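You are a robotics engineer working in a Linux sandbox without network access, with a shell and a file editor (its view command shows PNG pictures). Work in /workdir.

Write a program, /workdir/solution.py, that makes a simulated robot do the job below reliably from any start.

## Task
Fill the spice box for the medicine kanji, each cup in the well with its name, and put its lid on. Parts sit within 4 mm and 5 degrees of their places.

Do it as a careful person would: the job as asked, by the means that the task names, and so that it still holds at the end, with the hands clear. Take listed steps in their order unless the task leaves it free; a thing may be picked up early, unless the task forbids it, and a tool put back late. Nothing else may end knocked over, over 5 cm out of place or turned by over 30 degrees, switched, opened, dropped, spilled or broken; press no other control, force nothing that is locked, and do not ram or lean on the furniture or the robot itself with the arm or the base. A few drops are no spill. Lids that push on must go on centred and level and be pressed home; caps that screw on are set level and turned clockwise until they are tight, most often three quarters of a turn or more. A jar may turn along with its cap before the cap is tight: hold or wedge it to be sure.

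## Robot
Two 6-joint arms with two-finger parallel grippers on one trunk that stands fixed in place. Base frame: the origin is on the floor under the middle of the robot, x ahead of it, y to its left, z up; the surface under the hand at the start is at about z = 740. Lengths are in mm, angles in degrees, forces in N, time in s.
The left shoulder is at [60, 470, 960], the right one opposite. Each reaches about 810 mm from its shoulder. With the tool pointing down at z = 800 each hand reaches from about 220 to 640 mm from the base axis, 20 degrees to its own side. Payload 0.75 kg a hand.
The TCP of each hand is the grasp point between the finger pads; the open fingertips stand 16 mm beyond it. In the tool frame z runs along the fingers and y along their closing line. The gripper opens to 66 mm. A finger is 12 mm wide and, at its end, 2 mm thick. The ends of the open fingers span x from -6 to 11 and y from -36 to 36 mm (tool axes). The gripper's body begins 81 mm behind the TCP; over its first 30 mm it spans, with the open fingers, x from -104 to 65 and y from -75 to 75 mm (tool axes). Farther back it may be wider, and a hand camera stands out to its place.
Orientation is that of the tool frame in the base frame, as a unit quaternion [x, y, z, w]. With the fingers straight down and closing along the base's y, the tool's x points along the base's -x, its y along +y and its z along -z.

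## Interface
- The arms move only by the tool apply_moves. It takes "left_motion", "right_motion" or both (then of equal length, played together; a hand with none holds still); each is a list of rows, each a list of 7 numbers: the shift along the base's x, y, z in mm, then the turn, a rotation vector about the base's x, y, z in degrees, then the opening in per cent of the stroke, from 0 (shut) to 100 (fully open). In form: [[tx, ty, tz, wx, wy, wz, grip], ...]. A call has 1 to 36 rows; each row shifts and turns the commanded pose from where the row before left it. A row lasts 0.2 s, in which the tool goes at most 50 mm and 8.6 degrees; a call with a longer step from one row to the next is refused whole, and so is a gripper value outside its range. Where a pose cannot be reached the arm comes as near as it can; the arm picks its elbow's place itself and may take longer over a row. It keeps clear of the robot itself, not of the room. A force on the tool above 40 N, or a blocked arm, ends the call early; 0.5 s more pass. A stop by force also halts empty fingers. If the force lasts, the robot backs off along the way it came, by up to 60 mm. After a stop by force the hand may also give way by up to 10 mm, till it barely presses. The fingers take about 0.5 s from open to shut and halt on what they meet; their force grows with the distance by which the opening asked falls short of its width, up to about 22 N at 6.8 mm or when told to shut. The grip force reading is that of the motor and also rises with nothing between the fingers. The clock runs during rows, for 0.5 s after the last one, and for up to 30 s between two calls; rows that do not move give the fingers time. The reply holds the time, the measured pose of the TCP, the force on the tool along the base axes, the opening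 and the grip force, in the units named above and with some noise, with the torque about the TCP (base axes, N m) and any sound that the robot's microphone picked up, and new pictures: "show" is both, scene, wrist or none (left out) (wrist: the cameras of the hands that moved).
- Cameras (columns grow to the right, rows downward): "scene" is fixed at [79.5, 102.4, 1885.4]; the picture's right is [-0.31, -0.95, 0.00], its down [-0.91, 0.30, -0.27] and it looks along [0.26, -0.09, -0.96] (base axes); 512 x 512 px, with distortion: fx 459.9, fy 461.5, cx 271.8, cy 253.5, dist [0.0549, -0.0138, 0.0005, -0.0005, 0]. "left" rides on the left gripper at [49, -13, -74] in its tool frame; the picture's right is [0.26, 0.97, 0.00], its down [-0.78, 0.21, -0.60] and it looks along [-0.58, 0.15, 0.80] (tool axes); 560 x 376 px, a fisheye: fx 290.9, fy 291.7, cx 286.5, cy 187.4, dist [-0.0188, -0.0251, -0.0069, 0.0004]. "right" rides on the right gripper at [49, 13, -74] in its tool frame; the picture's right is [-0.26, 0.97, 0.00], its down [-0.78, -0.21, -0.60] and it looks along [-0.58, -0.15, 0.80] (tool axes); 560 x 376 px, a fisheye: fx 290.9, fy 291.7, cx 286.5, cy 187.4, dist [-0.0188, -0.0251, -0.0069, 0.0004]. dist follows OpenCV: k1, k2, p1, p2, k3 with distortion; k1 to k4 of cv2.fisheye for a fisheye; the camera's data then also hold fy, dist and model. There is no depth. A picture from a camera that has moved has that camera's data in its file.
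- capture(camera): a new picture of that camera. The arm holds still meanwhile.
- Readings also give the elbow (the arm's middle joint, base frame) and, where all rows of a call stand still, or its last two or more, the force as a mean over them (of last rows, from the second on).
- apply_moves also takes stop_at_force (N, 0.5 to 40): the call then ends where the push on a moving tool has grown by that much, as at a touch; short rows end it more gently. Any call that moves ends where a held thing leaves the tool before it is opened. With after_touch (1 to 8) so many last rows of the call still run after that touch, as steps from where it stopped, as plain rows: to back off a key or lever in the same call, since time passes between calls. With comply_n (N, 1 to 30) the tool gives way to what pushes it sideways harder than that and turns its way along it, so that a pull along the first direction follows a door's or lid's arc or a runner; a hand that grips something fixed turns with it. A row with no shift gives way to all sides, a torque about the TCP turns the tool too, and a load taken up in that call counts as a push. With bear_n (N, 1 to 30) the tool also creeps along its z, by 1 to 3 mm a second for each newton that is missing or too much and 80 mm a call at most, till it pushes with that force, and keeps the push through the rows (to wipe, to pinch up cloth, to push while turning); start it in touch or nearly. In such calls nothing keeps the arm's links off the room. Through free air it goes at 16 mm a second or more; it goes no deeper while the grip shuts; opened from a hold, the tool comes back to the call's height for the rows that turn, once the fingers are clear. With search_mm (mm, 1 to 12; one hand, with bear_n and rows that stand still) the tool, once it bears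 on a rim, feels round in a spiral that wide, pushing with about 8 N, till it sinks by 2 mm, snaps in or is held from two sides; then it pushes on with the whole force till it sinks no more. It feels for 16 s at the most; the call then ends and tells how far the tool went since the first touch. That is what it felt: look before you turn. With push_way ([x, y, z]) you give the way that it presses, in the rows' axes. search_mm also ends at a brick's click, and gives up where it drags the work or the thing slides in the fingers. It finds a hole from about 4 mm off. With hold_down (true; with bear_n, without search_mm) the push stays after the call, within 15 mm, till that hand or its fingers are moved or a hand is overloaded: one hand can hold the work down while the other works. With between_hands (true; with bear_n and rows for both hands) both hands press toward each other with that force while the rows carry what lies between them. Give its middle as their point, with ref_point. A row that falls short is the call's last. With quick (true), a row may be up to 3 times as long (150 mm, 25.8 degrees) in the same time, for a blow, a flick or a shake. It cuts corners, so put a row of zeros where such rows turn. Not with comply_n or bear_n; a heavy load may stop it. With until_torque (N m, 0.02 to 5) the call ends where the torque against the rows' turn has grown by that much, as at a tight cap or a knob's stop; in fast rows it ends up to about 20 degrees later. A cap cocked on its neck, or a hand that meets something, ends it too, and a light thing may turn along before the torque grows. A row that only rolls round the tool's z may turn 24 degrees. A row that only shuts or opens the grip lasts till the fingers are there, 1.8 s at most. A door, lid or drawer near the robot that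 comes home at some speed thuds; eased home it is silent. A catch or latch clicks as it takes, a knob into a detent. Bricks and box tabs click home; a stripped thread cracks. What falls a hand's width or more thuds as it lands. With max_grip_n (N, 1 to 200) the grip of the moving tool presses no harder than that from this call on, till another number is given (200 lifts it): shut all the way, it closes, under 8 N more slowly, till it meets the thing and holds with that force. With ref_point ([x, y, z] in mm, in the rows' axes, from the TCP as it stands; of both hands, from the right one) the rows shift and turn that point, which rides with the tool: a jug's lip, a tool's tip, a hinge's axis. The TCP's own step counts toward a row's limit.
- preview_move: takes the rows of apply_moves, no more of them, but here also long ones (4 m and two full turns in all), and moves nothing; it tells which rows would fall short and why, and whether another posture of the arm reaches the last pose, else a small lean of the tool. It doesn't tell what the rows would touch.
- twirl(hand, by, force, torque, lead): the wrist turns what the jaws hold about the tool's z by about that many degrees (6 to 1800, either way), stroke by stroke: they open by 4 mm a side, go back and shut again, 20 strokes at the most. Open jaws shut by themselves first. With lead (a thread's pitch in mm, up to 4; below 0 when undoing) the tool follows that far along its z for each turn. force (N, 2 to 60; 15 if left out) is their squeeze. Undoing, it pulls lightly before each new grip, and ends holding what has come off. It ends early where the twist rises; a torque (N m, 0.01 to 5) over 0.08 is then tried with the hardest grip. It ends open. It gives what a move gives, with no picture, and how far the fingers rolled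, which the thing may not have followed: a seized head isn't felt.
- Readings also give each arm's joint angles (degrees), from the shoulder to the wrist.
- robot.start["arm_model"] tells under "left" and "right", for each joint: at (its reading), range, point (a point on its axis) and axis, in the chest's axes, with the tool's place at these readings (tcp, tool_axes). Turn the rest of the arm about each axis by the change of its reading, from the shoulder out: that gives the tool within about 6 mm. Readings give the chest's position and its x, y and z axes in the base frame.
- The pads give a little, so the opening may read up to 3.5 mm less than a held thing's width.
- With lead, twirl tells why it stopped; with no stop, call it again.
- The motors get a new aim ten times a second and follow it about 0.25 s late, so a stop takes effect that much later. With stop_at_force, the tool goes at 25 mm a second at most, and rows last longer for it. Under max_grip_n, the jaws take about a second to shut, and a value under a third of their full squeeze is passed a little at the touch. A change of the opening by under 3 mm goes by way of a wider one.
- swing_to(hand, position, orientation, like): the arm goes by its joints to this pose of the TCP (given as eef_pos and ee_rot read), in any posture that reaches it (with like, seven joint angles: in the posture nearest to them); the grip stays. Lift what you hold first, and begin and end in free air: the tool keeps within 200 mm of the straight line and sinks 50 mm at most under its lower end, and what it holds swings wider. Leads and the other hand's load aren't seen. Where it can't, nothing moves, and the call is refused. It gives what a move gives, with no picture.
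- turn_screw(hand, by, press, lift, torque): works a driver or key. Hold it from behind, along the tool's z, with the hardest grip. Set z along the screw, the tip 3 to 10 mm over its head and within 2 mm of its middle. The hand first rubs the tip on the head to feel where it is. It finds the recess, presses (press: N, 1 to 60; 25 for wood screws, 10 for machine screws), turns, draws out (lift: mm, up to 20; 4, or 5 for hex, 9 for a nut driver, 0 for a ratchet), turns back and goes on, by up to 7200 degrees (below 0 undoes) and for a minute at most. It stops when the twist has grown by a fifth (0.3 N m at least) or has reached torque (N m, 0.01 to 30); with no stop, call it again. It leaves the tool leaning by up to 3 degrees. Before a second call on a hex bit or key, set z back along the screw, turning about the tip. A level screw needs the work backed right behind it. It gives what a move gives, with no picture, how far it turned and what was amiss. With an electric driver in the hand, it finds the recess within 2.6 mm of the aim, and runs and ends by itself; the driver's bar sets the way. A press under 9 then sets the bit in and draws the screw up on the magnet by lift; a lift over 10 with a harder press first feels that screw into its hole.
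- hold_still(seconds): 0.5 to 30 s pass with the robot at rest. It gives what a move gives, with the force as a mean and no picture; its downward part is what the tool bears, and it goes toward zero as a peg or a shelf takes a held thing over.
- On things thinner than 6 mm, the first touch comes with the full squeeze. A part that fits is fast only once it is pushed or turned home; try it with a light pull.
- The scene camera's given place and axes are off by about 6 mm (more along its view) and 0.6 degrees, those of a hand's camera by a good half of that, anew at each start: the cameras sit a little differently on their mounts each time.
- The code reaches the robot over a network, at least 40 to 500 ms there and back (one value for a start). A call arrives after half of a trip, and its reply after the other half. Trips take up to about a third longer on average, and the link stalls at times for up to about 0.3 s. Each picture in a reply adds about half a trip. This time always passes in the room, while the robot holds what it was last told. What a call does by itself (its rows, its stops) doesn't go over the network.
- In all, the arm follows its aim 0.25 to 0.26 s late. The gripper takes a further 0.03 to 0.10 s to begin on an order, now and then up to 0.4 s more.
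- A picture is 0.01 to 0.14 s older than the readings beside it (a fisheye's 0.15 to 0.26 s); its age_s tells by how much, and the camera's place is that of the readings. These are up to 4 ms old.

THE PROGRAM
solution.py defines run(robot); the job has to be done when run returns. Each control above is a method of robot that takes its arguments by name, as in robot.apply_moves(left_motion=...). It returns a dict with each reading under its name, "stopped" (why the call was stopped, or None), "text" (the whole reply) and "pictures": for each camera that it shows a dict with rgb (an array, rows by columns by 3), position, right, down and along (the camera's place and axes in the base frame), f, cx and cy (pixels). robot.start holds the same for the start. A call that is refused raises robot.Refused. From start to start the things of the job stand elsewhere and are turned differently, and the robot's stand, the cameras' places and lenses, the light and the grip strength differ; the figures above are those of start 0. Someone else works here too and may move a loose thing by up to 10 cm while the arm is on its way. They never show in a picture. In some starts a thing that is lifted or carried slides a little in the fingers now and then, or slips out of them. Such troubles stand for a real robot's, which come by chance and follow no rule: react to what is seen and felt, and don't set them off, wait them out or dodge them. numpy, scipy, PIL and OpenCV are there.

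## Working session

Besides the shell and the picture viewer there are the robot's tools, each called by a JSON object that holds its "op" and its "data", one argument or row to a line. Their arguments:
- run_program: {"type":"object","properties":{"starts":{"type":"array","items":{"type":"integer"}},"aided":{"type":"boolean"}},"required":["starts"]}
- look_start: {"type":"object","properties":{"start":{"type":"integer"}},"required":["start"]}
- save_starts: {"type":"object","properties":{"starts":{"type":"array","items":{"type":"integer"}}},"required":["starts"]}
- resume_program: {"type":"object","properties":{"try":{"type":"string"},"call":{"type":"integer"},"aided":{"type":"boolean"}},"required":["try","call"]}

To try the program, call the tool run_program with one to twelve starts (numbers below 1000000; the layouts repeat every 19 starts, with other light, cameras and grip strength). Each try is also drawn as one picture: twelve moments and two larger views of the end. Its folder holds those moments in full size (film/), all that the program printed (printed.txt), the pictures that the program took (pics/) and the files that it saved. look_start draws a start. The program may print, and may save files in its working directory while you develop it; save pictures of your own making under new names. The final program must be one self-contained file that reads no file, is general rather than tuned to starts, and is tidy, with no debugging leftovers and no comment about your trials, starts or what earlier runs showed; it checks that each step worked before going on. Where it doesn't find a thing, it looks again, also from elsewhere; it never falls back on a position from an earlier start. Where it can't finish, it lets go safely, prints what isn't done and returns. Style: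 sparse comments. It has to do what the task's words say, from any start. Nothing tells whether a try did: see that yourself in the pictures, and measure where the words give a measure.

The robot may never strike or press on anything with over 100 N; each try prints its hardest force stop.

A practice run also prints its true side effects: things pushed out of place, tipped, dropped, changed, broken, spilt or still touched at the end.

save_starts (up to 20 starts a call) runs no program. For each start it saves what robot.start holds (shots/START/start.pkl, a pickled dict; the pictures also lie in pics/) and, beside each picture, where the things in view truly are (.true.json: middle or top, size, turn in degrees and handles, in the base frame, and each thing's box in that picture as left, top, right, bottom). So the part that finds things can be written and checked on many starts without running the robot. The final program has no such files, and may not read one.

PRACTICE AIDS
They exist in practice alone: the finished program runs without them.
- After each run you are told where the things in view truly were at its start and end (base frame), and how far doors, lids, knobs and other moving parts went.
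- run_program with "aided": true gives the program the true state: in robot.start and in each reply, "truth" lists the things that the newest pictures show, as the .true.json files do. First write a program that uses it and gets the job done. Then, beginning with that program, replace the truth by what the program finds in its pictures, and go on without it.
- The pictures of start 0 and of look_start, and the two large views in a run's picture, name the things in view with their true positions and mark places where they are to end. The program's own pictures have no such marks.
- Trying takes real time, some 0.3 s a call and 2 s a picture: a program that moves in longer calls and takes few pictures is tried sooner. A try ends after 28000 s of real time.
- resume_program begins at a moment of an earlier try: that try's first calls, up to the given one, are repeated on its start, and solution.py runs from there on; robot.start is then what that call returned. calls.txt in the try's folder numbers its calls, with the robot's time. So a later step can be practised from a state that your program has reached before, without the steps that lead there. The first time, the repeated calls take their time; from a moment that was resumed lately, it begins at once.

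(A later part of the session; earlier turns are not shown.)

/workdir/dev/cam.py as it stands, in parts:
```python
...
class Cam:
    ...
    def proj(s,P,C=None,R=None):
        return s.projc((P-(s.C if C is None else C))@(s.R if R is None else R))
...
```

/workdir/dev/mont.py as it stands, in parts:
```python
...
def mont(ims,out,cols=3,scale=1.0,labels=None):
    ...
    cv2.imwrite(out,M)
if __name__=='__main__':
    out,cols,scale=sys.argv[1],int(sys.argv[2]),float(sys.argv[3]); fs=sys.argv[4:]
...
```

{"op": "run_program", "data": {
  "starts": [12,6,4],
  "aided": true
}}

```text
start 12: the program ran to its end; ended at 144 s after 66 calls; force stops 0; side effects: none; picture: runs/004_start12/film.png
truly, at the start (base frame, mm): spice box middle [411.0, 25.0, 760.0], turned -94.0 degrees; turmeric cup middle [592.0, 303.0, 763.0], turned -68.0 degrees; cumin cup middle [453.0, 522.0, 763.0], turned -147.0 degrees; cress cup middle [531.0, 508.0, 763.0], turned 178.0 degrees; ginger cup middle [305.0, 390.0, 767.0], turned -88.0 degrees; pepper cup middle [414.0, 215.0, 767.0], turned 112.0 degrees; fenugreek cup middle [583.0, 393.0, 763.0], turned -179.0 degrees; cardamom cup middle [487.0, 372.0, 767.0], turned 119.0 degrees; spice box lid middle [421.0, -286.0, 775.0], turned 77.0 degrees; mustard cup middle [312.0, 300.0, 767.0], turned -93.0 degrees; chilli cup middle [397.0, 300.0, 767.0], turned -100.0 degrees; cream tray middle [397.0, 300.0, 745.0], turned -90.0 degrees; leaflet middle [691.0, 30.0, 873.0], turned -90.0 degrees
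truly, at the end (base frame, mm): spice box middle [411.0, 25.0, 760.0], turned -94.0 degrees; turmeric cup middle [592.0, 303.0, 763.0], turned -68.0 degrees; cumin cup middle [453.0, 522.0, 763.0], turned -147.0 degrees; cress cup middle [531.0, 508.0, 763.0], turned 178.0 degrees; ginger cup middle [305.0, 390.0, 767.0], turned -88.0 degrees; pepper cup middle [414.0, 215.0, 767.0], turned 112.0 degrees; fenugreek cup middle [583.0, 393.0, 763.0], turned -179.0 degrees; cardamom cup middle [487.0, 372.0, 767.0], turned 119.0 degrees; spice box lid middle [421.0, -286.0, 775.0], turned 77.0 degrees; mustard cup middle [312.0, 300.0, 767.0], turned -93.0 degrees; chilli cup middle [397.0, 300.0, 767.0], turned -100.0 degrees; cream tray middle [397.0, 300.0, 745.0], turned -90.0 degrees
.8 cmd [362.4  69.4 868.4] err [-3.  -2.   8.7] [-1.3 -0.3  0. ] F [-3.7, 5.2, 0.3] w 66.1 0.1 None
box left t 102.5 cmd [328.2  43.8 937.2] err [ 1.4 -0.6  0.6] [-0.3  0.1  0.2] F [-5.2, 7.2, -2.6] w 66.1 0.1 None
box left t 103.7 cmd [323.5  35.5 942.8] err [ 2.1  0.7 -0.3] [ 0.   0.1 -0.2] F [-4.1, 8.4, -0.9] w 66.1 0.1 None
box left t 104.9 cmd [316.6  41.  947.5] err [ 1.6 -3.  -9. ] [ 0.8  0.3 -0.1] F [6.0, -9.3, 0.4] w 66.1 0.1 None
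box left t 108.3 cmd [392.4  41.1 843. ] err [-5.1  2.1  9.8] [-0.2  2.3  0.5] F [-5.5, 7.5, 1.4] w 66.1 0.1 None
box left t 112.1 cmd [255.9  90.1 924.6] err [ 4.3 -3.1 -4.3] [ 2.2 -0.6  0.5] F [2.5, -5.6, 0.0] w 66.1 0.0 None
box left t 113.9 cmd [266.7 131.3 933.1] err [-2.4 -0.5  2.7] [-0.5  0.6  0.4] F [2.6, -5.2, 0.3] w 66.1 0.0 None
box left t 115.5 cmd [318.2  97.2 917.3] err [-2.9  4.5  2.4] [-0.2  0.1 -0.2] F [-4.2, 3.9, -0.6] w 66.1 0.1 None
box left t 116.8 cmd [314.  105.  924.7] err [ 0.4 -2.2 -5.2] [ 0.3  0.4 -0.1] F [-0.4, 0.0, -2.2] w 66.1 0.1 None
box left t 118.0 cmd [322.8 110.9 924.5] err [-1.9  0.9 -4.4] [0.6 0.4 0.3] F [-1.4, -0.3, -3.4] w 66.1 0.1 None
box left t 120.1 cmd [387.6   4.8 864.1] err [4.2 2.1 6.3] [ 0.  -1.  -0.7] F [-4.9, 6.6, 0.3] w 66.1 0.0 None
box left t 122.3 cmd [279.3  64.1 975.5] err [ 3.6 -4.6 -3.8] [0.  0.1 0.4] F [3.5, -6.8, -0.4] w 66.1 0.1 None
box left t 124.7 cmd [382.8   4.7 851.3] err [-4.   2.3  3.8] [ 0.6 -0.7 -0.5] F [-7.9, 10.5, -0.8] w 66.1 0.0 None
box left t 127.6 cmd [316.1  54.5 867.7] err [ 2.   1.3 -4.4] [ 0.5  1.2 -0.2] F [4.3, -6.6, -1.7] w 66.1 0.0 None
box left t 128.8 cmd [322.2  61.7 868.3] err [-2.5 -2.6  0.1] [-0.2  0.1 -0.1] F [1.9, -6.8, -2.0] w 66.1 0.1 None
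box left t 130.0 cmd [319.4  52.8 873.4] err [ 1.   6.2 -2.1] [0.4 0.  0.4] F [-1.1, 1.8, -2.1] w 66.1 0.1 None
grip left t 131.8 cmd [320.4  59.  871.3] err [ 0.4 -0.7  0.8] [ 0.  -0.3 -0.3] F [0.5, 0.0, -1.6] w 50.2 0.0 None
grip left t 133.7 cmd [320.8  58.3 872.1] err [-0.1 -1.2  1.2] [-0.3 -0.   0.2] F [1.0, -2.6, -1.9] w 26.0 0.1 None
grip left t 135.5 cmd [320.7  57.1 873.3] err [-0.6 -0.4  0.1] [-0.   0.3 -0.1] F [-0.4, -0.5, -2.6] w 0.0 25.8 None
grip left t 137.5 cmd [320.1  56.7 873.4] err [ 0.5 -0.1  0.4] [-0.1 -0.1  0.1] F [0.8, -1.5, -1.9] w 66.1 0.1 None
 left t 139.1 cmd [320.6  56.6 950. ] err [ 0.3 -0.2 -6.4] [0.6 0.4 0.3] F [-0.2, 1.4, -3.1] w 66.1 0.1 None
park left t 144.0 cmd [ 250.  620. 1000.] err [ 0.5 -8.2 13.3] [-0.4 -1.9 -0.2] F [-2.2, -3.8, -1.9] w 66.1 0.1 None

start 6: the program ran to its end; ended at 148 s after 66 calls; force stops 0; side effects: none; picture: runs/004_start6/film.png
truly, at the start (base frame, mm): spice box middle [427.0, -9.0, 760.0], turned -98.0 degrees; turmeric cup middle [384.0, 195.0, 767.0], turned -96.0 degrees; cumin cup middle [308.0, 369.0, 767.0], turned -103.0 degrees; cress cup middle [482.0, 483.0, 763.0], turned -146.0 degrees; ginger cup middle [278.0, 212.0, 767.0], turned -31.0 degrees; pepper cup middle [383.0, 531.0, 763.0], turned 24.0 degrees; fenugreek cup middle [453.0, 355.0, 767.0], turned -175.0 degrees; cardamom cup middle [615.0, 336.0, 763.0], turned 25.0 degrees; spice box lid middle [480.0, -324.0, 775.0], turned 180.0 degrees; chilli cup middle [388.0, 280.0, 767.0], turned -103.0 degrees; mustard cup middle [303.0, 284.0, 767.0], turned -96.0 degrees; cream tray middle [388.0, 280.0, 745.0], turned -93.0 degrees; leaflet middle [687.0, 15.0, 873.0], turned -90.0 degrees
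truly, at the end (base frame, mm): spice box middle [427.0, -9.0, 760.0], turned -98.0 degrees; turmeric cup middle [384.0, 195.0, 767.0], turned -96.0 degrees; cumin cup middle [308.0, 369.0, 767.0], turned -103.0 degrees; cress cup middle [482.0, 483.0, 763.0], turned -146.0 degrees; ginger cup middle [278.0, 212.0, 767.0], turned -31.0 degrees; pepper cup middle [383.0, 531.0, 763.0], turned 24.0 degrees; fenugreek cup middle [453.0, 355.0, 767.0], turned -175.0 degrees; cardamom cup middle [615.0, 336.0, 763.0], turned 25.0 degrees; spice box lid middle [480.0, -324.0, 775.0], turned 180.0 degrees; mustard cup middle [303.0, 284.0, 767.0], turned -96.0 degrees; chilli cup middle [388.0, 280.0, 767.0], turned -103.0 degrees; cream tray middle [388.0, 280.0, 745.0], turned -93.0 degrees
ne
box left t 104.2 cmd [383.2   5.1 898.4] err [3.  5.4 5.6] [ 2.3 -1.  -0.5] F [-6.5, 10.9, -1.4] w 65.8 0.0 None
box left t 106.0 cmd [364.8  65.5 984. ] err [-1.8 -6.5 -7.3] [0.2 0.5 0.5] F [4.8, -6.8, 0.9] w 65.8 0.1 None
box left t 107.2 cmd [357.5  70.9 981.7] err [-0.  -0.7  0.5] [ 0.1  0.2 -0.1] F [6.5, -7.6, 1.7] w 65.8 0.1 None
box left t 108.5 cmd [353.3  70.2 987.2] err [2.7 1.6 0.8] [-0.  -0.1  0. ] F [5.0, -7.7, 1.1] w 65.8 0.1 None
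box left t 110.5 cmd [329.4  60.5 887.3] err [-0.4  3.8  2.2] [ 0.4 -0.3  0.3] F [4.0, -5.6, -1.7] w 65.8 0.1 None
box left t 112.6 cmd [418.1  20.  870.2] err [-5.8 -1.1  3.7] [-1.1  0.4 -0.1] F [-7.1, 7.5, -0.7] w 65.8 0.1 None
box left t 114.8 cmd [446.1 103.5 860.9] err [ 1.7 -0.1 -7.8] [-0.   1.6  0.2] F [5.2, -3.7, -1.9] w 65.8 0.0 None
box left t 117.3 cmd [385.2  -6.1 884.9] err [1.5 1.9 6.5] [ 1.3 -1.4 -1. ] F [-6.2, 8.8, -1.6] w 65.8 0.1 None
box left t 118.5 cmd [392.4 -15.  896.4] err [ 1.6  0.8 -0.2] [0.3 0.1 0.3] F [-6.9, 10.4, -1.7] w 65.8 0.0 None
box left t 119.8 cmd [391.1  -9.9 901.2] err [  0.3  -1.  -12.5] [ 0.7  0.5 -0.1] F [7.4, -11.2, 0.9] w 65.8 0.0 None
box left t 121.8 cmd [370.   76.3 985.8] err [-1.1 -6.1  6.9] [-0.5 -0.1  0.2] F [5.2, -7.9, 2.2] w 65.8 0.2 None
box left t 124.0 cmd [323.9  41.4 862.5] err [ 1.7  5.6 12.8] [ 0.1 -1.4 -0.3] F [1.0, -0.7, 2.0] w 65.8 0.1 None
box left t 127.3 cmd [440.  167.5 957.3] err [-6.4 -1.2 -4. ] [0.2 1.6 0.2] F [-5.0, 2.1, -0.5] w 65.8 0.1 None
box left t 130.5 cmd [279.5  10.3 884.3] err [ 3.9  3.5 -1. ] [ 2.1 -0.6 -0.2] F [-1.5, 6.3, -0.6] w 65.8 0.1 None
box left t 131.8 cmd [287.7  12.3 888.3] err [-2.6 -2.   0.1] [-0.3  0.   0.3] F [-3.6, 7.3, 0.3] w 65.8 0.0 None
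box left t 133.0 cmd [286.2  15.2 893.4] err [ 1.2 -2.9 -5.2] [ 0.4 -0.  -0. ] F [0.9, -3.4, -1.2] w 65.8 0.0 None
grip left t 134.8 cmd [287.4  12.3 888.2] err [-0.1  0.6 -1.3] [0.  0.1 0. ] F [1.4, -6.5, -0.1] w 49.8 0.0 None
grip left t 136.7 cmd [287.3  12.9 886.9] err [0.1 0.2 0.1] [0. 0. 0.] F [1.2, -3.9, -1.1] w 25.9 0.0 None
grip left t 138.5 cmd [287.4  13.1 887. ] err [0.  0.1 0.2] [ 0.1 -0.   0. ] F [1.2, -4.1, -0.9] w 0.0 22.1 None
grip left t 140.6 cmd [287.4  13.2 887.2] err [0.2 0.1 0.1] [-0.1  0.  -0. ] F [0.7, -3.9, -1.0] w 65.6 0.1 None
 left t 142.2 cmd [287.6  13.3 950. ] err [-0.5  1.9 -6.8] [ 0.9  0.2 -0.2] F [-0.5, -1.6, -3.2] w 65.6 0.1 None
park left t 147.4 cmd [ 250.  620. 1000.] err [ 0.8 -6.9 16.4] [-1.7 -1.1  1. ] F [-2.0, -2.8, -2.3] w 65.6 0.1 None

start 4: the program ran to its end; ended at 142 s after 66 calls; force stops 0; side effects: none; picture: runs/004_start4/film.png
truly, at the start (base frame, mm): spice box middle [393.0, -64.0, 760.0], turned -80.0 degrees; turmeric cup middle [394.0, 150.0, 767.0], turned -90.0 degrees; cumin cup middle [382.0, 443.0, 763.0], turned -59.0 degrees; cress cup middle [390.0, 317.0, 767.0], turned -53.0 degrees; ginger cup middle [290.0, 474.0, 763.0], turned -107.0 degrees; pepper cup middle [292.0, 310.0, 767.0], turned 134.0 degrees; fenugreek cup middle [609.0, 336.0, 763.0], turned 131.0 degrees; cardamom cup middle [631.0, 472.0, 763.0], turned -159.0 degrees; spice box lid middle [420.0, -378.0, 775.0], turned 107.0 degrees; mustard cup middle [305.0, 231.0, 767.0], turned -90.0 degrees; chilli cup middle [390.0, 235.0, 767.0], turned -97.0 degrees; cream tray middle [390.0, 235.0, 745.0], turned -87.0 degrees; leaflet middle [682.0, -11.0, 873.0], turned -90.0 degrees
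truly, at the end (base frame, mm): spice box middle [393.0, -64.0, 760.0], turned -80.0 degrees; turmeric cup middle [394.0, 150.0, 767.0], turned -90.0 degrees; cumin cup middle [382.0, 443.0, 763.0], turned -59.0 degrees; cress cup middle [390.0, 317.0, 767.0], turned -53.0 degrees; ginger cup middle [290.0, 474.0, 763.0], turned -107.0 degrees; pepper cup middle [292.0, 310.0, 767.0], turned 134.0 degrees; fenugreek cup middle [609.0, 336.0, 763.0], turned 131.0 degrees; cardamom cup middle [631.0, 472.0, 763.0], turned -159.0 degrees; spice box lid middle [420.0, -378.0, 775.0], turned 107.0 degrees
.9 cmd [294.3 -25.3 905. ] err [-3.   4.2  4.5] [ 0.5 -1.3 -0. ] F [-1.9, 6.2, -0.6] w 65.8 0.1 None
box left t 102.2 cmd [388.4   7.4 903.3] err [ 0.6 -2.  -0.1] [-0.1  0.7  1.1] F [-7.1, 9.8, -0.6] w 65.8 0.0 None
box left t 103.4 cmd [384.9  10.4 908.2] err [  0.5  -0.1 -13.1] [ 0.9  0.6 -0. ] F [8.8, -11.5, 0.1] w 65.8 0.0 None
box left t 104.7 cmd [379.5  20.7 900.1] err [-0.8 -1.3  1.4] [-0.2 -0.1 -0.1] F [6.2, -11.4, 0.1] w 65.8 0.1 None
box left t 106.9 cmd [362.9 -45.2 840.9] err [ 4.3  1.8 15.6] [-1.5  0.2  0.1] F [1.0, -1.5, 2.4] w 65.8 0.1 None
box left t 108.8 cmd [344.2  37.5 885.8] err [ -6.2  -1.7 -12.1] [ 1.1  0.6 -1. ] F [4.0, -6.0, -1.7] w 65.8 0.1 None
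box left t 110.8 cmd [347.4  27.5 990.2] err [ 3.4 -0.6  8.4] [-0.1 -0.8 -0.1] F [-6.3, 10.6, -3.3] w 65.8 0.1 None
box left t 113.0 cmd [237.6 -54.2 957.6] err [-1.9  1.  -0.8] [ 1.1 -1.1 -0. ] F [-2.1, 6.3, -0.6] w 65.8 0.2 None
box left t 114.3 cmd [223.8 -46.  961.8] err [  2.7  -1.1 -10. ] [0.8 0.3 0.2] F [3.3, -12.2, 1.0] w 65.8 0.1 None
box left t 115.5 cmd [219.6 -47.9 956.8] err [ 0.8  1.6 -3.1] [0.5 0.1 0.2] F [1.9, -3.4, -2.7] w 65.8 0.1 None
box left t 117.4 cmd [288.3 -61.8 877.5] err [-3.9 -1.9 18.3] [-2.  -0.3 -0.7] F [0.2, -1.0, 2.1] w 65.8 0.1 None
box left t 119.7 cmd [380.9 -23.6 847.3] err [-1.4  3.7 -6.1] [0.3 0.5 0.4] F [-6.4, 7.5, -0.3] w 65.8 0.0 None
box left t 122.0 cmd [288.8  29.3 959.6] err [ 5.2 -3.8 -6. ] [ 0.8 -0.   0.2] F [4.1, -8.1, 0.3] w 65.8 0.1 None
box left t 124.4 cmd [332.5 -62.3 874.8] err [-2.7  5.5  5.1] [ 0.8 -1.2  0.1] F [-3.2, 7.6, 0.5] w 65.8 0.0 None
box left t 125.7 cmd [319.  -45.1 884.9] err [  2.8  -0.9 -11.2] [0.5 0.4 0.2] F [5.4, -9.7, -1.7] w 65.8 0.1 None
box left t 127.0 cmd [323.3 -56.4 878.7] err [-1.1  1.3 11.3] [-0.8 -0.4 -0. ] F [-3.6, 9.1, -0.3] w 65.8 0.0 None
grip left t 128.8 cmd [322.2 -55.1 890. ] err [ 0.  -0.3  0.2] [0. 0. 0.] F [-3.6, 7.5, -1.5] w 50.0 0.1 None
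grip left t 130.7 cmd [322.2 -55.4 890.2] err [ 0.1 -0.3  0. ] [0.1 0.  0. ] F [-2.8, 8.0, 0.2] w 25.8 0.1 None
grip left t 132.6 cmd [322.3 -55.7 890.2] err [-0.1 -0.2 -0.1] [-0.1 -0.  -0. ] F [-2.3, 4.2, -0.1] w 0.0 24.2 None
grip left t 134.7 cmd [322.2 -55.9 890.1] err [-0.1 -0.2 -0.1] [0. 0. 0.] F [-2.3, 3.9, 0.8] w 66.0 0.2 None
 left t 136.1 cmd [322.1 -56.1 950. ] err [  0.7  -0.6 -16.5] [1.4 0.8 0.5] F [-0.7, -0.1, -3.3] w 66.0 0.1 None
park left t 141.7 cmd [ 250.  620. 1000.] err [-3.8 -9.6 22.5] [-3.  -1.7  0.1] F [-1.6, -2.7, -2.6] w 66.0 0.1 None
```

```bash
cd /workdir; cat > dev/fit.py <<'EOF'
from cam import *
def feat(rgb,s=0.8):
    a=np.sqrt(rgb.astype(np.float32)/255+0.02)
    l=a.mean(2); f=np.dstack([l,2.5*(a[...,0]-a[...,1]),2.0*(a[...,1]-a[...,2])])
    return cv2.GaussianBlur(f,(0,0),s)
def sample(im,uv):
    sh=uv.shape[:-1]; u=uv.reshape(-1,1,2).astype(np.float32) if uv.ndim!=3 else uv.astype(np.float32)
    o=cv2.remap(im,u,None,cv2.INTER_LINEAR)
    return o.reshape(sh+im.shape[2:])
def fmask(rgbs):
    m=np.percentile(np.stack([r.max(2) for r in rgbs]),80,axis=0)<95
    m=ni.binary_opening(m,iterations=1); m=ni.binary_dilation(m,iterations=4)
    m[:3]=m[-3:]=True; m[:,:3]=m[:,-3:]=True
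    return (~m).astype(np.float32)
def wells(pitch=66):
    a=np.radians(np.arange(6)*60.); return np.vstack([[0,0,0],pitch*np.stack([np.cos(a),np.sin(a),0*a],1)])
def coarse_box(c,ok,x0,y0,z=780,half=150,res=1.5,yaws=range(0,60,3)):
    a=np.arange(-half,half+1e-6,res); X,Y=np.meshgrid(x0+a,y0+a,indexing='ij')
    uv=c.proj(np.stack([X,Y,X*0+z],-1)); F=cv2.GaussianBlur(sample(feat(c.rgb),uv),(0,0),0.8); m=cv2.erode(sample(ok,uv),np.ones((3,3)))>0.99
    gx,gy=np.gradient(F,axis=(0,1)); A=(gx*gx).sum(2);B=(gx*gy).sum(2);D=(gy*gy).sum(2); w=m/(A+D+0.02**2)
    c2=((A-D)*w).astype(np.float32); s2=(2*B*w).astype(np.float32)
    k=np.arange(-24,25)*res; KX,KY=np.meshgrid(k,k,indexing='ij'); r=np.hypot(KX,KY); t=np.arctan2(KY,KX); best=(-9,)
    for sc in (0.9,0.95,1,1.05,1.1):
        ring=np.exp(-0.5*((r-26.5*sc)/1.5)**2); ring/=ring.sum()
        H=cv2.filter2D(c2,-1,ring*np.cos(2*t))+cv2.filter2D(s2,-1,ring*np.sin(2*t))
        H=cv2.dilate(H,np.ones((3,3)))
        for y in yaws:
            W=wells()*sc@Rot.from_euler('z',y,degrees=True).as_matrix().T/res
            S=sum(cv2.warpAffine(H,np.float32([[1,0,-w[1]],[0,1,-w[0]]]),H.shape[::-1]) for w in W)
            i=np.unravel_index(S.argmax(),S.shape)
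            if S[i]>best[0]: best=(S[i],X[i],Y[i],y,sc)
    s,x,y,yaw,sc=best
    return s,c.C+(np.array([x,y,z])-c.C)/sc,yaw
def edges(c,F,ok,P,Tn,rng):
    uv=c.proj(P); d=c.proj(P+0.2*Tn)-uv; n=np.stack([d[:,1],-d[:,0]],1); n/=np.linalg.norm(n,axis=1)[:,None]+1e-9
    o=np.arange(-rng-1,rng+1.01,0.5); S=uv[:,None]+o[None,:,None]*n[:,None]
    f=sample(F,S); m=sample(ok,S)>0.99
    g=np.linalg.norm(f[:,2:]-f[:,:-2],axis=2)*(m[:,2:]&m[:,:-2]); o=o[1:-1]
    pk=(g[:,1:-1]>g[:,:-2])&(g[:,1:-1]>=g[:,2:])&(g[:,2:]>0)&(g[:,:-2]>0)
    sc=np.where(pk,np.sqrt(g[:,1:-1])*np.exp(-0.5*(o[1:-1]/(0.8*rng))**2),0); j=sc.argmax(1)+1; i=np.arange(len(P))
    a,b,e=g[i,j-1],g[i,j],g[i,j+1]; off=o[j]+0.25*(a-e)/np.minimum(a-2*b+e,-1e-9)
    w=(sc.max(1)>0)*np.clip(b/0.04,0,1)
    return uv+off[:,None]*n*(w>0)[:,None],n,w
def rings(cs,rs,ns):
    P=[];T=[];I=[]
    for k,(c,r,n) in enumerate(zip(cs,rs,ns)):
        a=np.linspace(0,2*np.pi,n,endpoint=False); P.append(c+r*np.stack([np.cos(a),np.sin(a),0*a],-1)); T.append(np.stack([-np.sin(a),np.cos(a),0*a],-1)); I+=[k]*n
    return np.vstack(P),np.vstack(T),np.array(I)
def refine(c,ok,P,T,t,R,rngs=(10,7,5,3,2,2)):
    F=feat(c.rgb)
    for rng in rngs:
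        q,n,w=edges(c,F,ok,P@R.T+t,T@R.T,rng)
        def res(x): return w*((c.proj(P@(Rot.from_rotvec(x[3:]/100).as_matrix()@R).T+t+x[:3])-q)*n).sum(1)
        x=least_squares(res,np.zeros(6),loss='cauchy',f_scale=max(0.5,rng/5),max_nfev=15).x; r=res(x)
        t=t+x[:3]; R=Rot.from_rotvec(x[3:]/100).as_matrix()@R
    return t,R,r,w
def draw(c,P,s=2):
    im=cv2.resize(c.rgb[...,::-1],None,fx=s,fy=s,interpolation=cv2.INTER_CUBIC)
    for u in c.proj(P): cv2.circle(im,tuple(np.round((u+0.5)*s-0.5).astype(int).tolist()),1 if s>1 else 0,(0,255,0),-1)
    return im[::-1,::-1]
EOF
cat > dev/t2.py <<'EOF'
import sys; sys.path.insert(0,'dev')
from fit import *; from mont import mont
out=[]
P,T,I=rings(wells(),[26.5]*7,[60]*7)
for st in (12,6,4):
    log=pickle.load(open(f'runs/004_start{st}/log.pkl','rb'))
    box=[t for t in log[0][2]['truth'] if t['name']=='spice box'][0]
    for h in ('right','left'):
        L=[(k,l) for k,l in enumerate(log) if l[0]=='box' and h in l[2]['pictures']]
        ok=fmask([l[2]['pictures'][h]['rgb'] for k,l in L]); row=[]
        for k,l in L:
            c=Cam(l[2]['pictures'][h])
            s,t,yaw=coarse_box(c,ok,*box['centre'][:2])
            t,R,r,w=refine(c,ok,P,T,t,Rot.from_euler('z',yaw,degrees=True).as_matrix())
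            inl=((abs(r)<0.8)&(w>0.5)).sum()
            out.append(dict(st=st,h=h,k=k,t=t,R=R,inl=inl,n=(w>0).sum(),s=s,box=box,r=l[2],ok=ok))
            row.append(f"{s:.1f}/{inl}/{(w>0).sum()}")
        print(st,h,' '.join(row))
pickle.dump(out,open('dev/boxfits.pkl','wb'))
ims=[draw(Cam(o['r']['pictures'][o['h']]),P@o['R'].T+o['t'],1) for o in out[::16]]
mont(ims,'v/a.png',3)
EOF
time python3 dev/t2.py
```

```text
12 right 5.0/224/392 4.7/189/357 4.3/184/364 4.5/196/342 4.4/191/345 4.5/181/350 4.4/207/392 4.7/214/400 4.9/202/367 3.7/167/311 3.8/216/303 3.6/208/292 3.5/146/263 5.0/239/388 3.9/167/298 4.4/180/345 4.3/193/347 4.2/169/354 4.4/224/393 4.2/180/349 4.6/198/349 4.4/238/378 4.4/244/387 4.6/243/392 4.4/226/405 4.8/238/409 4.4/173/342 4.5/218/360 4.6/221/363 4.6/223/357
12 left 3.8/151/277 4.4/202/352 3.8/160/302 4.4/209/364 4.4/221/377 4.4/216/372 3.9/155/287 4.5/202/361 4.5/204/366 4.7/221/396 4.6/223/387 4.5/206/373 3.7/184/304 4.6/229/413 4.1/186/321 4.3/196/350 4.5/199/353 4.5/196/342
6 right 4.8/233/389 4.0/171/318 4.1/228/325 4.4/207/357 4.4/209/350 4.4/213/363 4.6/225/366 4.5/208/376 4.9/260/413 4.5/219/369 4.8/235/379 4.7/228/386 4.1/180/322 4.5/193/345 3.8/183/318 4.2/200/340 4.2/209/355 4.0/196/322 4.6/222/381 5.0/257/410 4.9/242/380 4.4/175/312 4.3/152/336 4.3/173/331 4.7/226/387 4.4/191/377 4.5/214/363 4.6/188/365 4.4/187/343 4.4/200/339
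6 left 3.5/147/272 4.8/222/388 4.0/210/349 4.4/231/406 4.4/242/402 4.4/251/404 4.1/193/354 3.8/154/307 3.5/175/292 4.0/181/344 3.9/212/355 3.9/203/346 4.2/224/388 3.7/200/320 4.6/225/385 3.7/185/324 3.8/196/337 3.7/195/328
4 right 4.8/175/349 4.9/260/389 4.8/250/393 4.0/153/326 4.0/203/326 4.3/192/334 4.1/191/326 3.7/161/283 4.7/223/370 4.4/218/325 4.2/213/319 4.2/208/319 4.8/214/407 4.0/167/305 4.4/203/375 4.8/242/403 4.8/253/412 4.8/251/401 4.6/229/396 4.1/188/347 4.6/250/418 3.9/161/294 3.8/165/294 3.8/172/291 4.2/159/302 4.9/218/383 4.0/163/296 4.4/214/381 4.5/216/372 4.4/215/358
4 left 3.9/153/316 4.4/224/376 4.5/221/376 3.7/184/317 3.5/184/300 3.5/165/293 3.8/142/285 4.2/179/324 4.4/228/361 5.0/257/410 4.9/255/407 4.9/255/406 4.7/216/382 3.4/150/266 4.1/228/351 4.5/206/364 4.3/198/355 4.5/204/372
real	1m0.935s
user	0m59.773s
sys	0m1.095s
```

View /workdir/v/a.png

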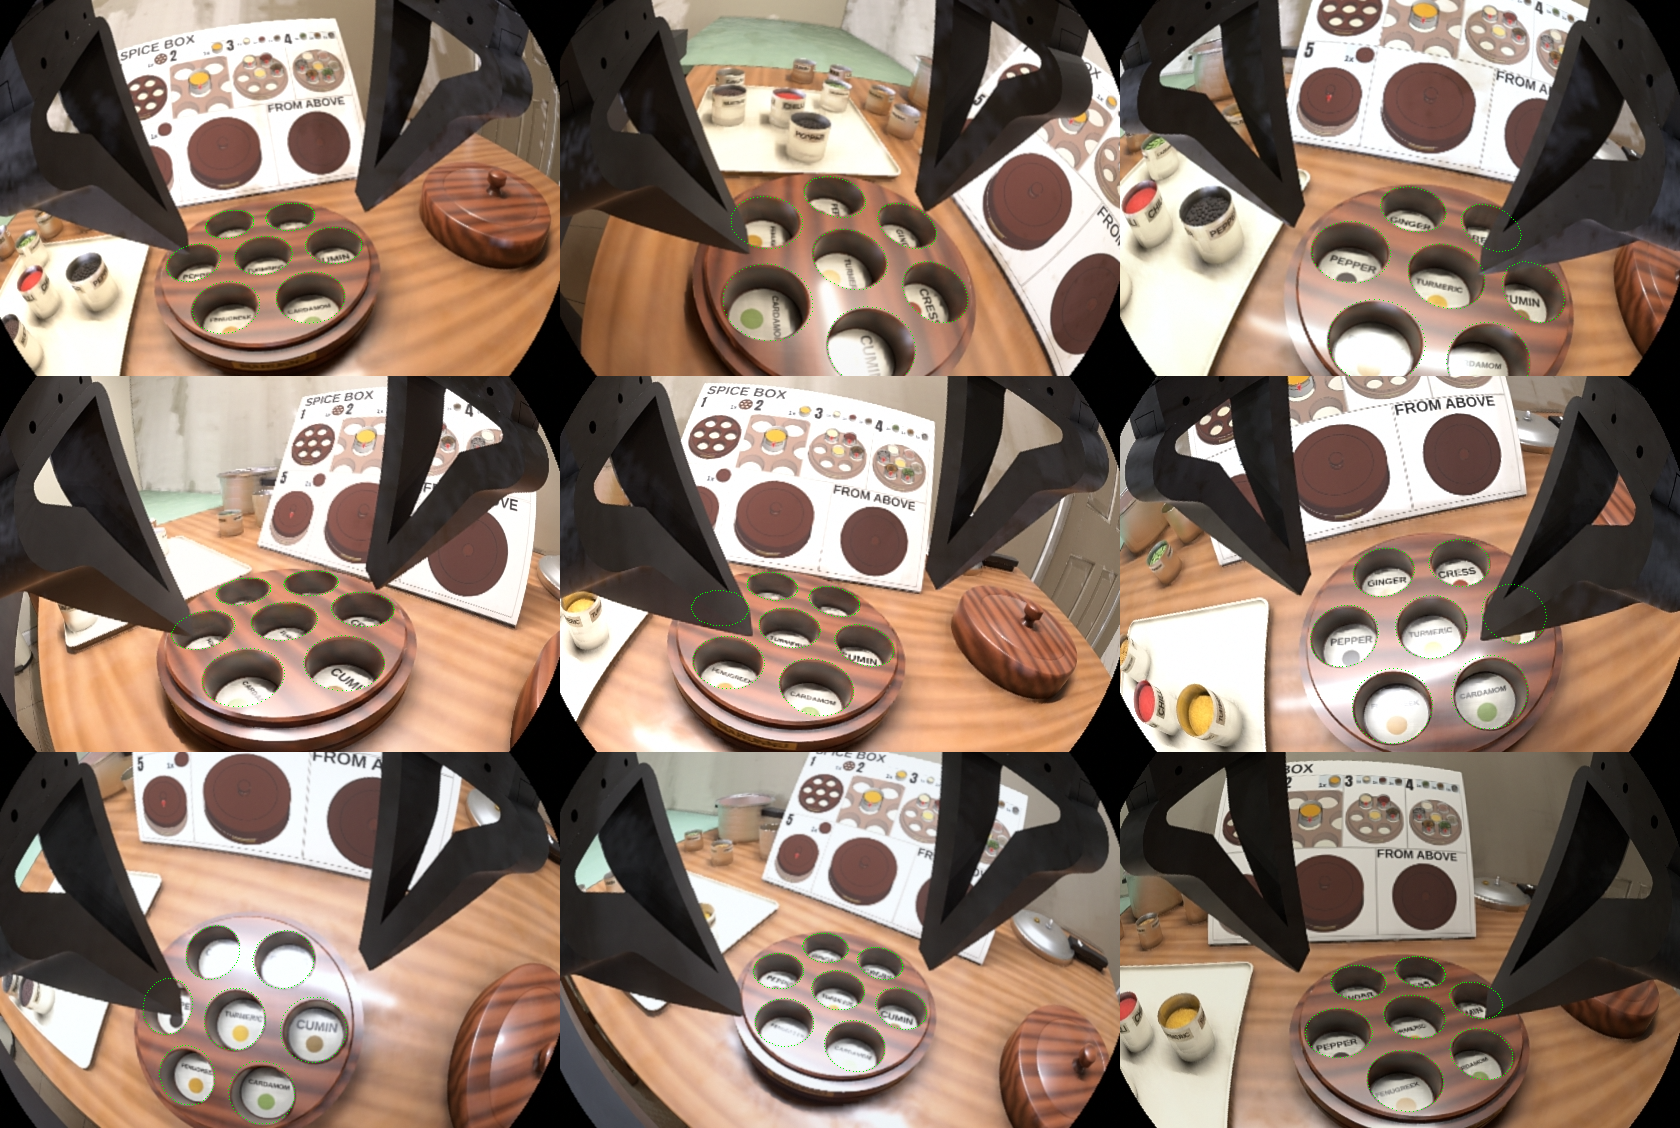

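```bash
cd /workdir; cat > dev/t3.py <<'EOF'
import sys; sys.path.insert(0,'dev')
from fit import *; from mont import mont
out=pickle.load(open('dev/boxfits.pkl','rb'))
def acc(cs,rs,zs,views,n=36,side=None):
    A=np.zeros((len(zs),len(rs))); N=A+1e-6
    a=np.linspace(0,2*np.pi,n,endpoint=False); e=np.stack([np.cos(a),np.sin(a),0*a],-1); tn=np.stack([-np.sin(a),np.cos(a),0*a],-1)
    for o in views:
        c=Cam(o['r']['pictures'][o['h']]); F=feat(c.rgb,0.6); gy,gx=np.gradient(F,axis=(0,1)); G=np.dstack([(gx*gx).sum(2),(gx*gy).sum(2),(gy*gy).sum(2),o['ok']])
        for c0 in cs:
            P=c0+rs[None,:,None,None]*e[None,None]+zs[:,None,None,None]*np.array([0,0,1.])
            P=P.reshape(-1,n,3)@o['R'].T+o['t']; uv=c.proj(P); d=c.proj(P+0.2*tn@o['R'].T)-uv; d/=np.linalg.norm(d,axis=-1,keepdims=True)
            g=sample(G,uv); v=np.sqrt(np.maximum(g[...,0]*d[...,1]**2-2*g[...,1]*d[...,0]*d[...,1]+g[...,2]*d[...,0]**2,0)); m=g[...,3]>0.99
            if side:
                tow=(c.C-o['t'])@o['R']-c0; m=m&((e@tow)*side>0)[None]
            A+=(np.minimum(v,0.06)*m).sum(1).reshape(A.shape); N+=m.sum(1).reshape(A.shape)
    return A/N
def show(A,rs,zs,s):
    B=(A-A.min())/(A.max()-A.min()); im=cv2.applyColorMap((B*255).astype(np.uint8),cv2.COLORMAP_TURBO)[::-1]
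    pk=(A==ni.maximum_filter(A,5))&(B>0.25)
    print([(round(rs[j],1),round(zs[i],1),round(B[i,j],2)) for i,j in zip(*np.nonzero(pk))].__repr__().replace('np.float64',''))
    return cv2.resize(im,None,fx=s,fy=s,interpolation=cv2.INTER_NEAREST)
if __name__=='__main__':
    ims=[]
    for side in (1,-1):
        rs=np.arange(18,32,0.25); zs=np.arange(-40,6,0.5)
        ims.append(show(acc(wells(),rs,zs,out[::4],side=side),rs,zs,5))
    for side in (1,-1):
        rs=np.arange(90,116,0.5); zs=np.arange(-44,6,0.5)
        ims.append(show(acc([np.zeros(3)],rs,zs,out[::2],n=72,side=side),rs,zs,5))
    mont(ims,'v/a.png',4)
EOF
time python3 dev/t3.py
```

```text
[((25.5), (-0.5), (1.0))]
[((22.8), (-24.5), (0.84)), ((25.5), (0.5), (1.0))]
[((94.5), (-41.5), (0.56)), ((106.0), (-36.0), (0.61)), ((106.5), (-34.5), (0.61)), ((115.0), (-33.5), (0.29)), ((103.0), (-32.0), (0.54)), ((104.0), (-28.5), (0.53)), ((90.5), (-24.5), (0.61)), ((112.0), (-24.5), (0.3)), ((106.5), (-23.0), (0.52)), ((108.5), (-15.5), (0.58)), ((106.5), (-9.0), (0.9)), ((98.0), (-7.0), (1.0)), ((97.5), (-2.5), (0.99)), ((96.0), (1.5), (0.99))]
[((99.5), (-43.5), (0.44)), ((90.0), (-27.0), (0.52)), ((104.0), (-6.0), (1.0))]
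real	1m6.623s
user	1m4.099s
sys	0m5.070s
```

View /workdir/v/a.png

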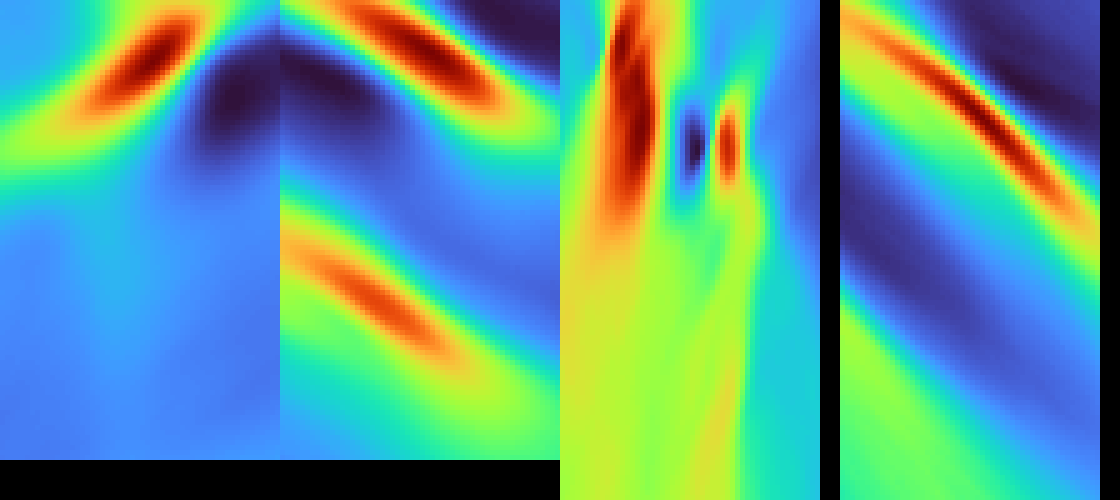

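```bash
cd /workdir; cat > dev/kin.py <<'EOF'
import numpy as np
from scipy.spatial.transform import Rotation as Rot
def rv(w): return Rot.from_rotvec(w).as_matrix()
class Kin:
    def __init__(s,start,h):
        m=start['arm_model'][h]; s.h=h; s.idx=[0,1,3,4,5,6]
        s.q0=np.radians(np.array(m['at'])[s.idx]); o=np.array(start['chest position'])
        s.P=np.array(m['point'])[s.idx]+o; s.A=np.array(m['axis'])[s.idx]; s.A/=np.linalg.norm(s.A,axis=1)[:,None]
        s.tcp=np.array(m['tcp'])+o; s.R=Rot.from_matrix(np.array(m['tool_axes']).T).as_matrix()
        s.lim=np.radians(np.array(m['range'])[s.idx])
    def q(s,r): return np.radians(np.array(r[s.h+'_joint angles'])[s.idx])
    def fk(s,q):
        R=np.eye(3); t=np.zeros(3); A=[];P=[]
        for a,p,Q in zip(s.A,s.P,rv(s.A*(q-s.q0)[:,None])):
            A.append(R@a); P.append(R@p+t); t=R@(p-Q@p)+t; R=R@Q
        return R@s.tcp+t,R@s.R,np.array(A),np.array(P)
    def jac(s,q,x=None):
        p,R,A,P=s.fk(q); return np.vstack([np.cross(A,(p if x is None else x)-P).T,A.T])
    def ik(s,p,R,q):
        q=q.copy()
        for i in range(30):
            p1,R1,A,P=s.fk(q); e=np.r_[p-p1,Rot.from_matrix(R@R1.T).as_rotvec()*200]
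            if abs(e).max()<1e-3: break
            J=np.vstack([np.cross(A,p1-P).T,A.T*200]); d=np.linalg.solve(J.T@J+1e-3*np.eye(6),J.T@e); q+=d/max(1,abs(d).max()/0.4)
        return q
    def grav(s,q):
        p,R,A,P=s.fk(q); g=np.array([0,0,-9.81e-3])
        ms=[(1,0.8,P[1]*0.3+P[2]*0.7),(2,0.35,P[2]*0.55+P[3]*0.45),(3,0.4,P[3]*0.45+P[4]*0.55),(4,0.12,P[4]*0.5+P[5]*0.5),(5,0.65,P[5]+R@np.array([-10,0,-10]))]
        return np.array([sum(A[j]@np.cross(c-P[j],m*g) for k,m,c in ms if k>=j) for j in range(6)])
EOF
cat > dev/t4.py <<'EOF'
import sys; sys.path.insert(0,'dev')
from fit import *; from kin import *
np.set_printoptions(precision=2,suppress=True,linewidth=160)
out=pickle.load(open('dev/boxfits.pkl','rb'))
P,T,I=rings(wells(),[25.5]*7,[60]*7)
for o in out:
    c=Cam(o['r']['pictures'][o['h']])
    tow=(c.C-o['t'])@o['R']
    P2,T2,I2=rings(wells()+[0,0,-24.5],[22.8]*7,[30]*7)
    u=-P2[:,2]/(tow[2]-P2[:,2]); X=P2+u[:,None]*(tow-P2); v=np.linalg.norm(X-wells()[I2],axis=1)<22
    P3,T3,_=rings([np.array([0,0,-9.])],[106.5],[120]); v3=(P3@tow)[:]/106.5<60
    PP=np.vstack([P,P2[v],P3[v3]]); TT=np.vstack([T,T2[v],T3[v3]])
    o['t'],o['R'],r,w=refine(c,o['ok'],PP,TT,o['t'],o['R'],(3,2,2,2)); o['inl']=((abs(r)<0.8)&(w>0.5)).sum(); o['n']=(w>0).sum()
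print([f"{o['inl']}/{o['n']}" for o in out[::10]])
pickle.dump(out,open('dev/boxfits2.pkl','wb'))
EOF
python3 dev/t4.py
cat > dev/t5.py <<'EOF'
import sys; sys.path.insert(0,'dev')
from fit import *; from kin import *
np.set_printoptions(precision=2,suppress=True,linewidth=160)
out=pickle.load(open('dev/boxfits2.pkl','rb'))
for st in (12,6,4):
  log=pickle.load(open(f'runs/004_start{st}/log.pkl','rb'))
  for h in ('right','left'):
    O=[o for o in out if o['st']==st and o['h']==h]; K=Kin(log[0][2],h); box=O[0]['box']
    D=[];fe=[]
    for o in O:
        r=o['r']; c=Cam(r['pictures'][h]); q=K.q(r); p=np.array(r[h+'_eef_pos']); fe.append(K.fk(q)[0]-p)
        yaw=np.degrees(np.arctan2(o['R'][1,0],o['R'][0,0])); y0=box['yaw']+30+60*np.round((yaw-box['yaw']-30)/60)
        if abs(y0-yaw)>15: y0=box['yaw']+60*np.round((yaw-box['yaw'])/60)
        E=Rot.from_euler('z',y0,degrees=True).as_matrix()@o['R'].T
        tb=np.array([*box['centre'][:2],778.5])
        e=np.r_[tb-o['t'],Rot.from_matrix(E).as_rotvec()]
        J=K.jac(q,o['t']); R=K.fk(q)[1]
        M=np.zeros((6,6)); M[:3,:3]=R; M[3:,3:]=R; M[:3,3:]=np.cross(R.T,o['t']-c.C).T
        qp=K.q(log[o['k']-1][2])
        D.append((e,J,M,K.grav(q),np.sign(q-qp),q))
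    print(st,h,'fk err',np.abs(fe).max(0),'raw mean',np.mean([d[0] for d in D],0)*[1,1,1,57.3,57.3,57.3],'sd',np.std([d[0] for d in D],0)*[1,1,1,57.3,57.3,57.3])
    W=np.array([1,1,1,150,150,150.])
    for name in ('off','off+g','off+g+sg','off+g+sg+dir'):
        A=[];b=[]
        for e,J,M,g,dr,q in D:
            cols=[J/57.3,M*[1,1,1,1/57.3,1/57.3,1/57.3],np.eye(6)[:,[0,1,2,5]]*[1,1,1,1/57.3]]; pr=[3]*6+[3,3,3,.4,.4,.4]+[.4,.4,.5,.4]
            if '+g' in name: cols.append((J*g/57.3)[:,1:5]); pr+=[1,1,3,3]
            if 'sg' in name: cols.append((J*np.tanh(g/0.05)/57.3)[:,3:5]); pr+=[1]*2
            if 'dir' in name: cols.append(J*dr/57.3); pr+=[1]*6
            A.append(np.hstack(cols)*W[:,None]); b.append(e*W)
        A=np.vstack(A); b=np.concatenate(b); x=np.linalg.solve(A.T@A+np.diag(0.25/np.array(pr)**2),A.T@b); r=(b-A@x).reshape(-1,6)/W*[1,1,1,57.3,57.3,57.3]
        print('   ',name,'res',r.std(0), 'off',x[:6],'cam',x[6:12],x[16:] if name!='off' else '') if name in('off+g+sg','off+g+sg+dir') else print('   ',name,r.std(0))
EOF
python3 dev/t5.py
```

```text
['424/529', '393/500', '336/487', '295/453', '459/532', '406/484', '349/476', '324/505', '403/525', '441/548', '380/497', '425/542', '351/472', '354/470', '410/472']
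12 right fk err [0.57 0.46 0.66] raw mean [-1.52  8.74 -5.07  0.74 -1.94  2.06] sd [1.54 3.96 1.38 0.49 0.63 0.65]
    off [0.85 1.18 1.41 0.31 0.37 0.19]
    off+g [0.85 1.13 1.33 0.29 0.34 0.2 ]
    off+g+sg res [0.86 1.08 1.34 0.28 0.34 0.2 ] off [ 0.69  0.09 -2.61 -0.73 -2.43 -2.03] cam [ 3.04  0.81  4.56 -0.11 -0.42 -0.03] [-0.02  0.98  1.91  1.36 -0.19 -0.1 ]
    off+g+sg+dir res [0.76 1.01 1.34 0.29 0.31 0.18] off [ 0.72  0.3  -2.04 -0.78 -2.4  -1.87] cam [ 3.09  0.85  4.58 -0.1  -0.43 -0.04] [-0.05  0.81  1.72  1.76 -0.21 -0.13 -0.02  0.04 -0.04 -0.13 -0.02 -0.14]
12 left fk err [0.68 0.31 0.52] raw mean [ 6.74  1.26 -6.34 -0.57  0.22  4.94] sd [3.91 2.41 1.9  0.8  1.1  0.2 ]
    off [1.43 0.91 1.36 0.27 0.43 0.25]
    off+g [1.45 0.88 1.3  0.28 0.44 0.23]
    off+g+sg res [1.33 0.86 1.32 0.29 0.42 0.21] off [ 0.04  0.61 -1.14 -0.07 -0.4   4.84] cam [-4.88 -1.55  5.26 -0.28 -0.41 -0.06] [-0.03  0.36  4.54  0.11 -0.52 -0.08]
    off+g+sg+dir res [1.   0.84 1.25 0.27 0.42 0.18] off [ 0.04  0.62 -1.96  0.09 -0.49  4.69] cam [-4.64 -1.01  4.65 -0.35 -0.38 -0.06] [-0.02  0.57  2.07 -0.29 -0.23  0.03 -0.06 -0.12 -0.14 -0.17 -0.12 -0.18]
6 right fk err [0.67 0.61 0.71] raw mean [ 2.08 12.64 -6.09  0.35 -2.53  1.31] sd [4.42 5.67 4.12 0.96 0.44 0.82]
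    off [1.22 0.91 1.21 0.22 0.24 0.21]
    off+g [1.25 0.93 1.04 0.21 0.25 0.21]
    off+g+sg res [1.24 0.93 1.05 0.21 0.25 0.22] off [ 1.27  0.77 -0.29 -2.56 -2.16  1.42] cam [-0.92  4.04  7.34 -0.11 -0.22 -0.04] [-0.08  0.2   0.6  -0.07 -0.06 -0.01]
    off+g+sg+dir res [1.17 0.93 0.98 0.19 0.26 0.2 ] off [ 1.3   0.8  -0.1  -2.53 -2.17  1.38] cam [-0.58  3.74  7.54 -0.1  -0.13 -0.04] [-0.09  0.13  0.31 -0.31 -0.11  0.01 -0.03 -0.01 -0.08 -0.14 -0.12 -0.1 ]
6 left fk err [0.55 0.58 0.63] raw mean [-2.73  5.17 -7.86 -0.75  3.17  2.61] sd [5.12 6.16 5.19 0.51 0.32 0.77]
    off [1.39 1.12 1.19 0.36 0.24 0.18]
    off+g [1.41 1.09 1.05 0.34 0.24 0.16]
    off+g+sg res [1.35 1.13 1.07 0.32 0.23 0.17] off [-1.25  0.68 -1.16  2.98  1.91  0.78] cam [-0.63 -0.53  5.47  0.03  0.16 -0.02] [-0.06  0.21 -0.34  1.13  0.1  -0.74]
    off+g+sg+dir res [1.22 1.02 1.06 0.33 0.21 0.17] off [-1.3   0.16 -0.08  3.12  1.52  0.7 ] cam [-0.66 -1.07  6.15 -0.04  0.21 -0.01] [-0.01 -0.08  0.03  1.4  -0.09 -0.34  0.06 -0.11 -0.14 -0.05 -0.03 -0.01]
4 right fk err [0.63 0.81 0.73] raw mean [ 2.68  0.83 -9.54 -0.97  0.2   1.62] sd [3.13 3.36 2.27 0.38 0.29 0.36]
    off [1.11 1.29 1.58 0.45 0.31 0.22]
    off+g [1.29 1.06 1.27 0.42 0.35 0.23]
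    off+g+sg res [1.28 1.03 1.29 0.43 0.35 0.22] off [ 0.15  1.38 -0.76 -0.82  0.69 -1.01] cam [-2.7  -0.57  8.02 -0.36  0.08 -0.04] [-0.13  0.17  0.31 -1.64 -0.02  0.09]
    off+g+sg+dir res [1.22 1.05 1.13 0.4  0.35 0.21] off [ 0.12  1.28 -0.82 -0.74  0.62 -1.04] cam [-2.66 -0.52  7.65 -0.33  0.11 -0.05] [-0.12  0.19 -0.05 -1.13 -0.06  0.02 -0.04 -0.11 -0.1  -0.15 -0.06 -0.07]
4 left fk err [0.72 0.45 0.71] raw mean [  4.95   2.76 -10.12   0.97   0.68  -0.95] sd [2.56 2.26 1.9  0.25 0.24 0.16]
    off [1.35 1.61 1.16 0.18 0.23 0.17]
    off+g [1.38 1.45 0.81 0.23 0.27 0.17]
    off+g+sg res [1.32 1.39 0.81 0.21 0.29 0.17] off [-0.51  1.47 -2.09  0.2   0.6  -0.84] cam [-5.36 -0.25  3.85 -0.07  0.29  0.04] [-0.13  0.66 -1.12 -1.31  0.33 -0.33]
    off+g+sg+dir res [1.24 1.26 0.88 0.2  0.28 0.13] off [-0.53  1.61 -2.16  0.22  0.56 -0.72] cam [-5.11 -0.56  4.14 -0.1   0.3   0.03] [-0.14  0.67 -1.37 -1.49  0.36 -0.23 -0.04 -0.01 -0.09 -0.03 -0.08 -0.11]
```

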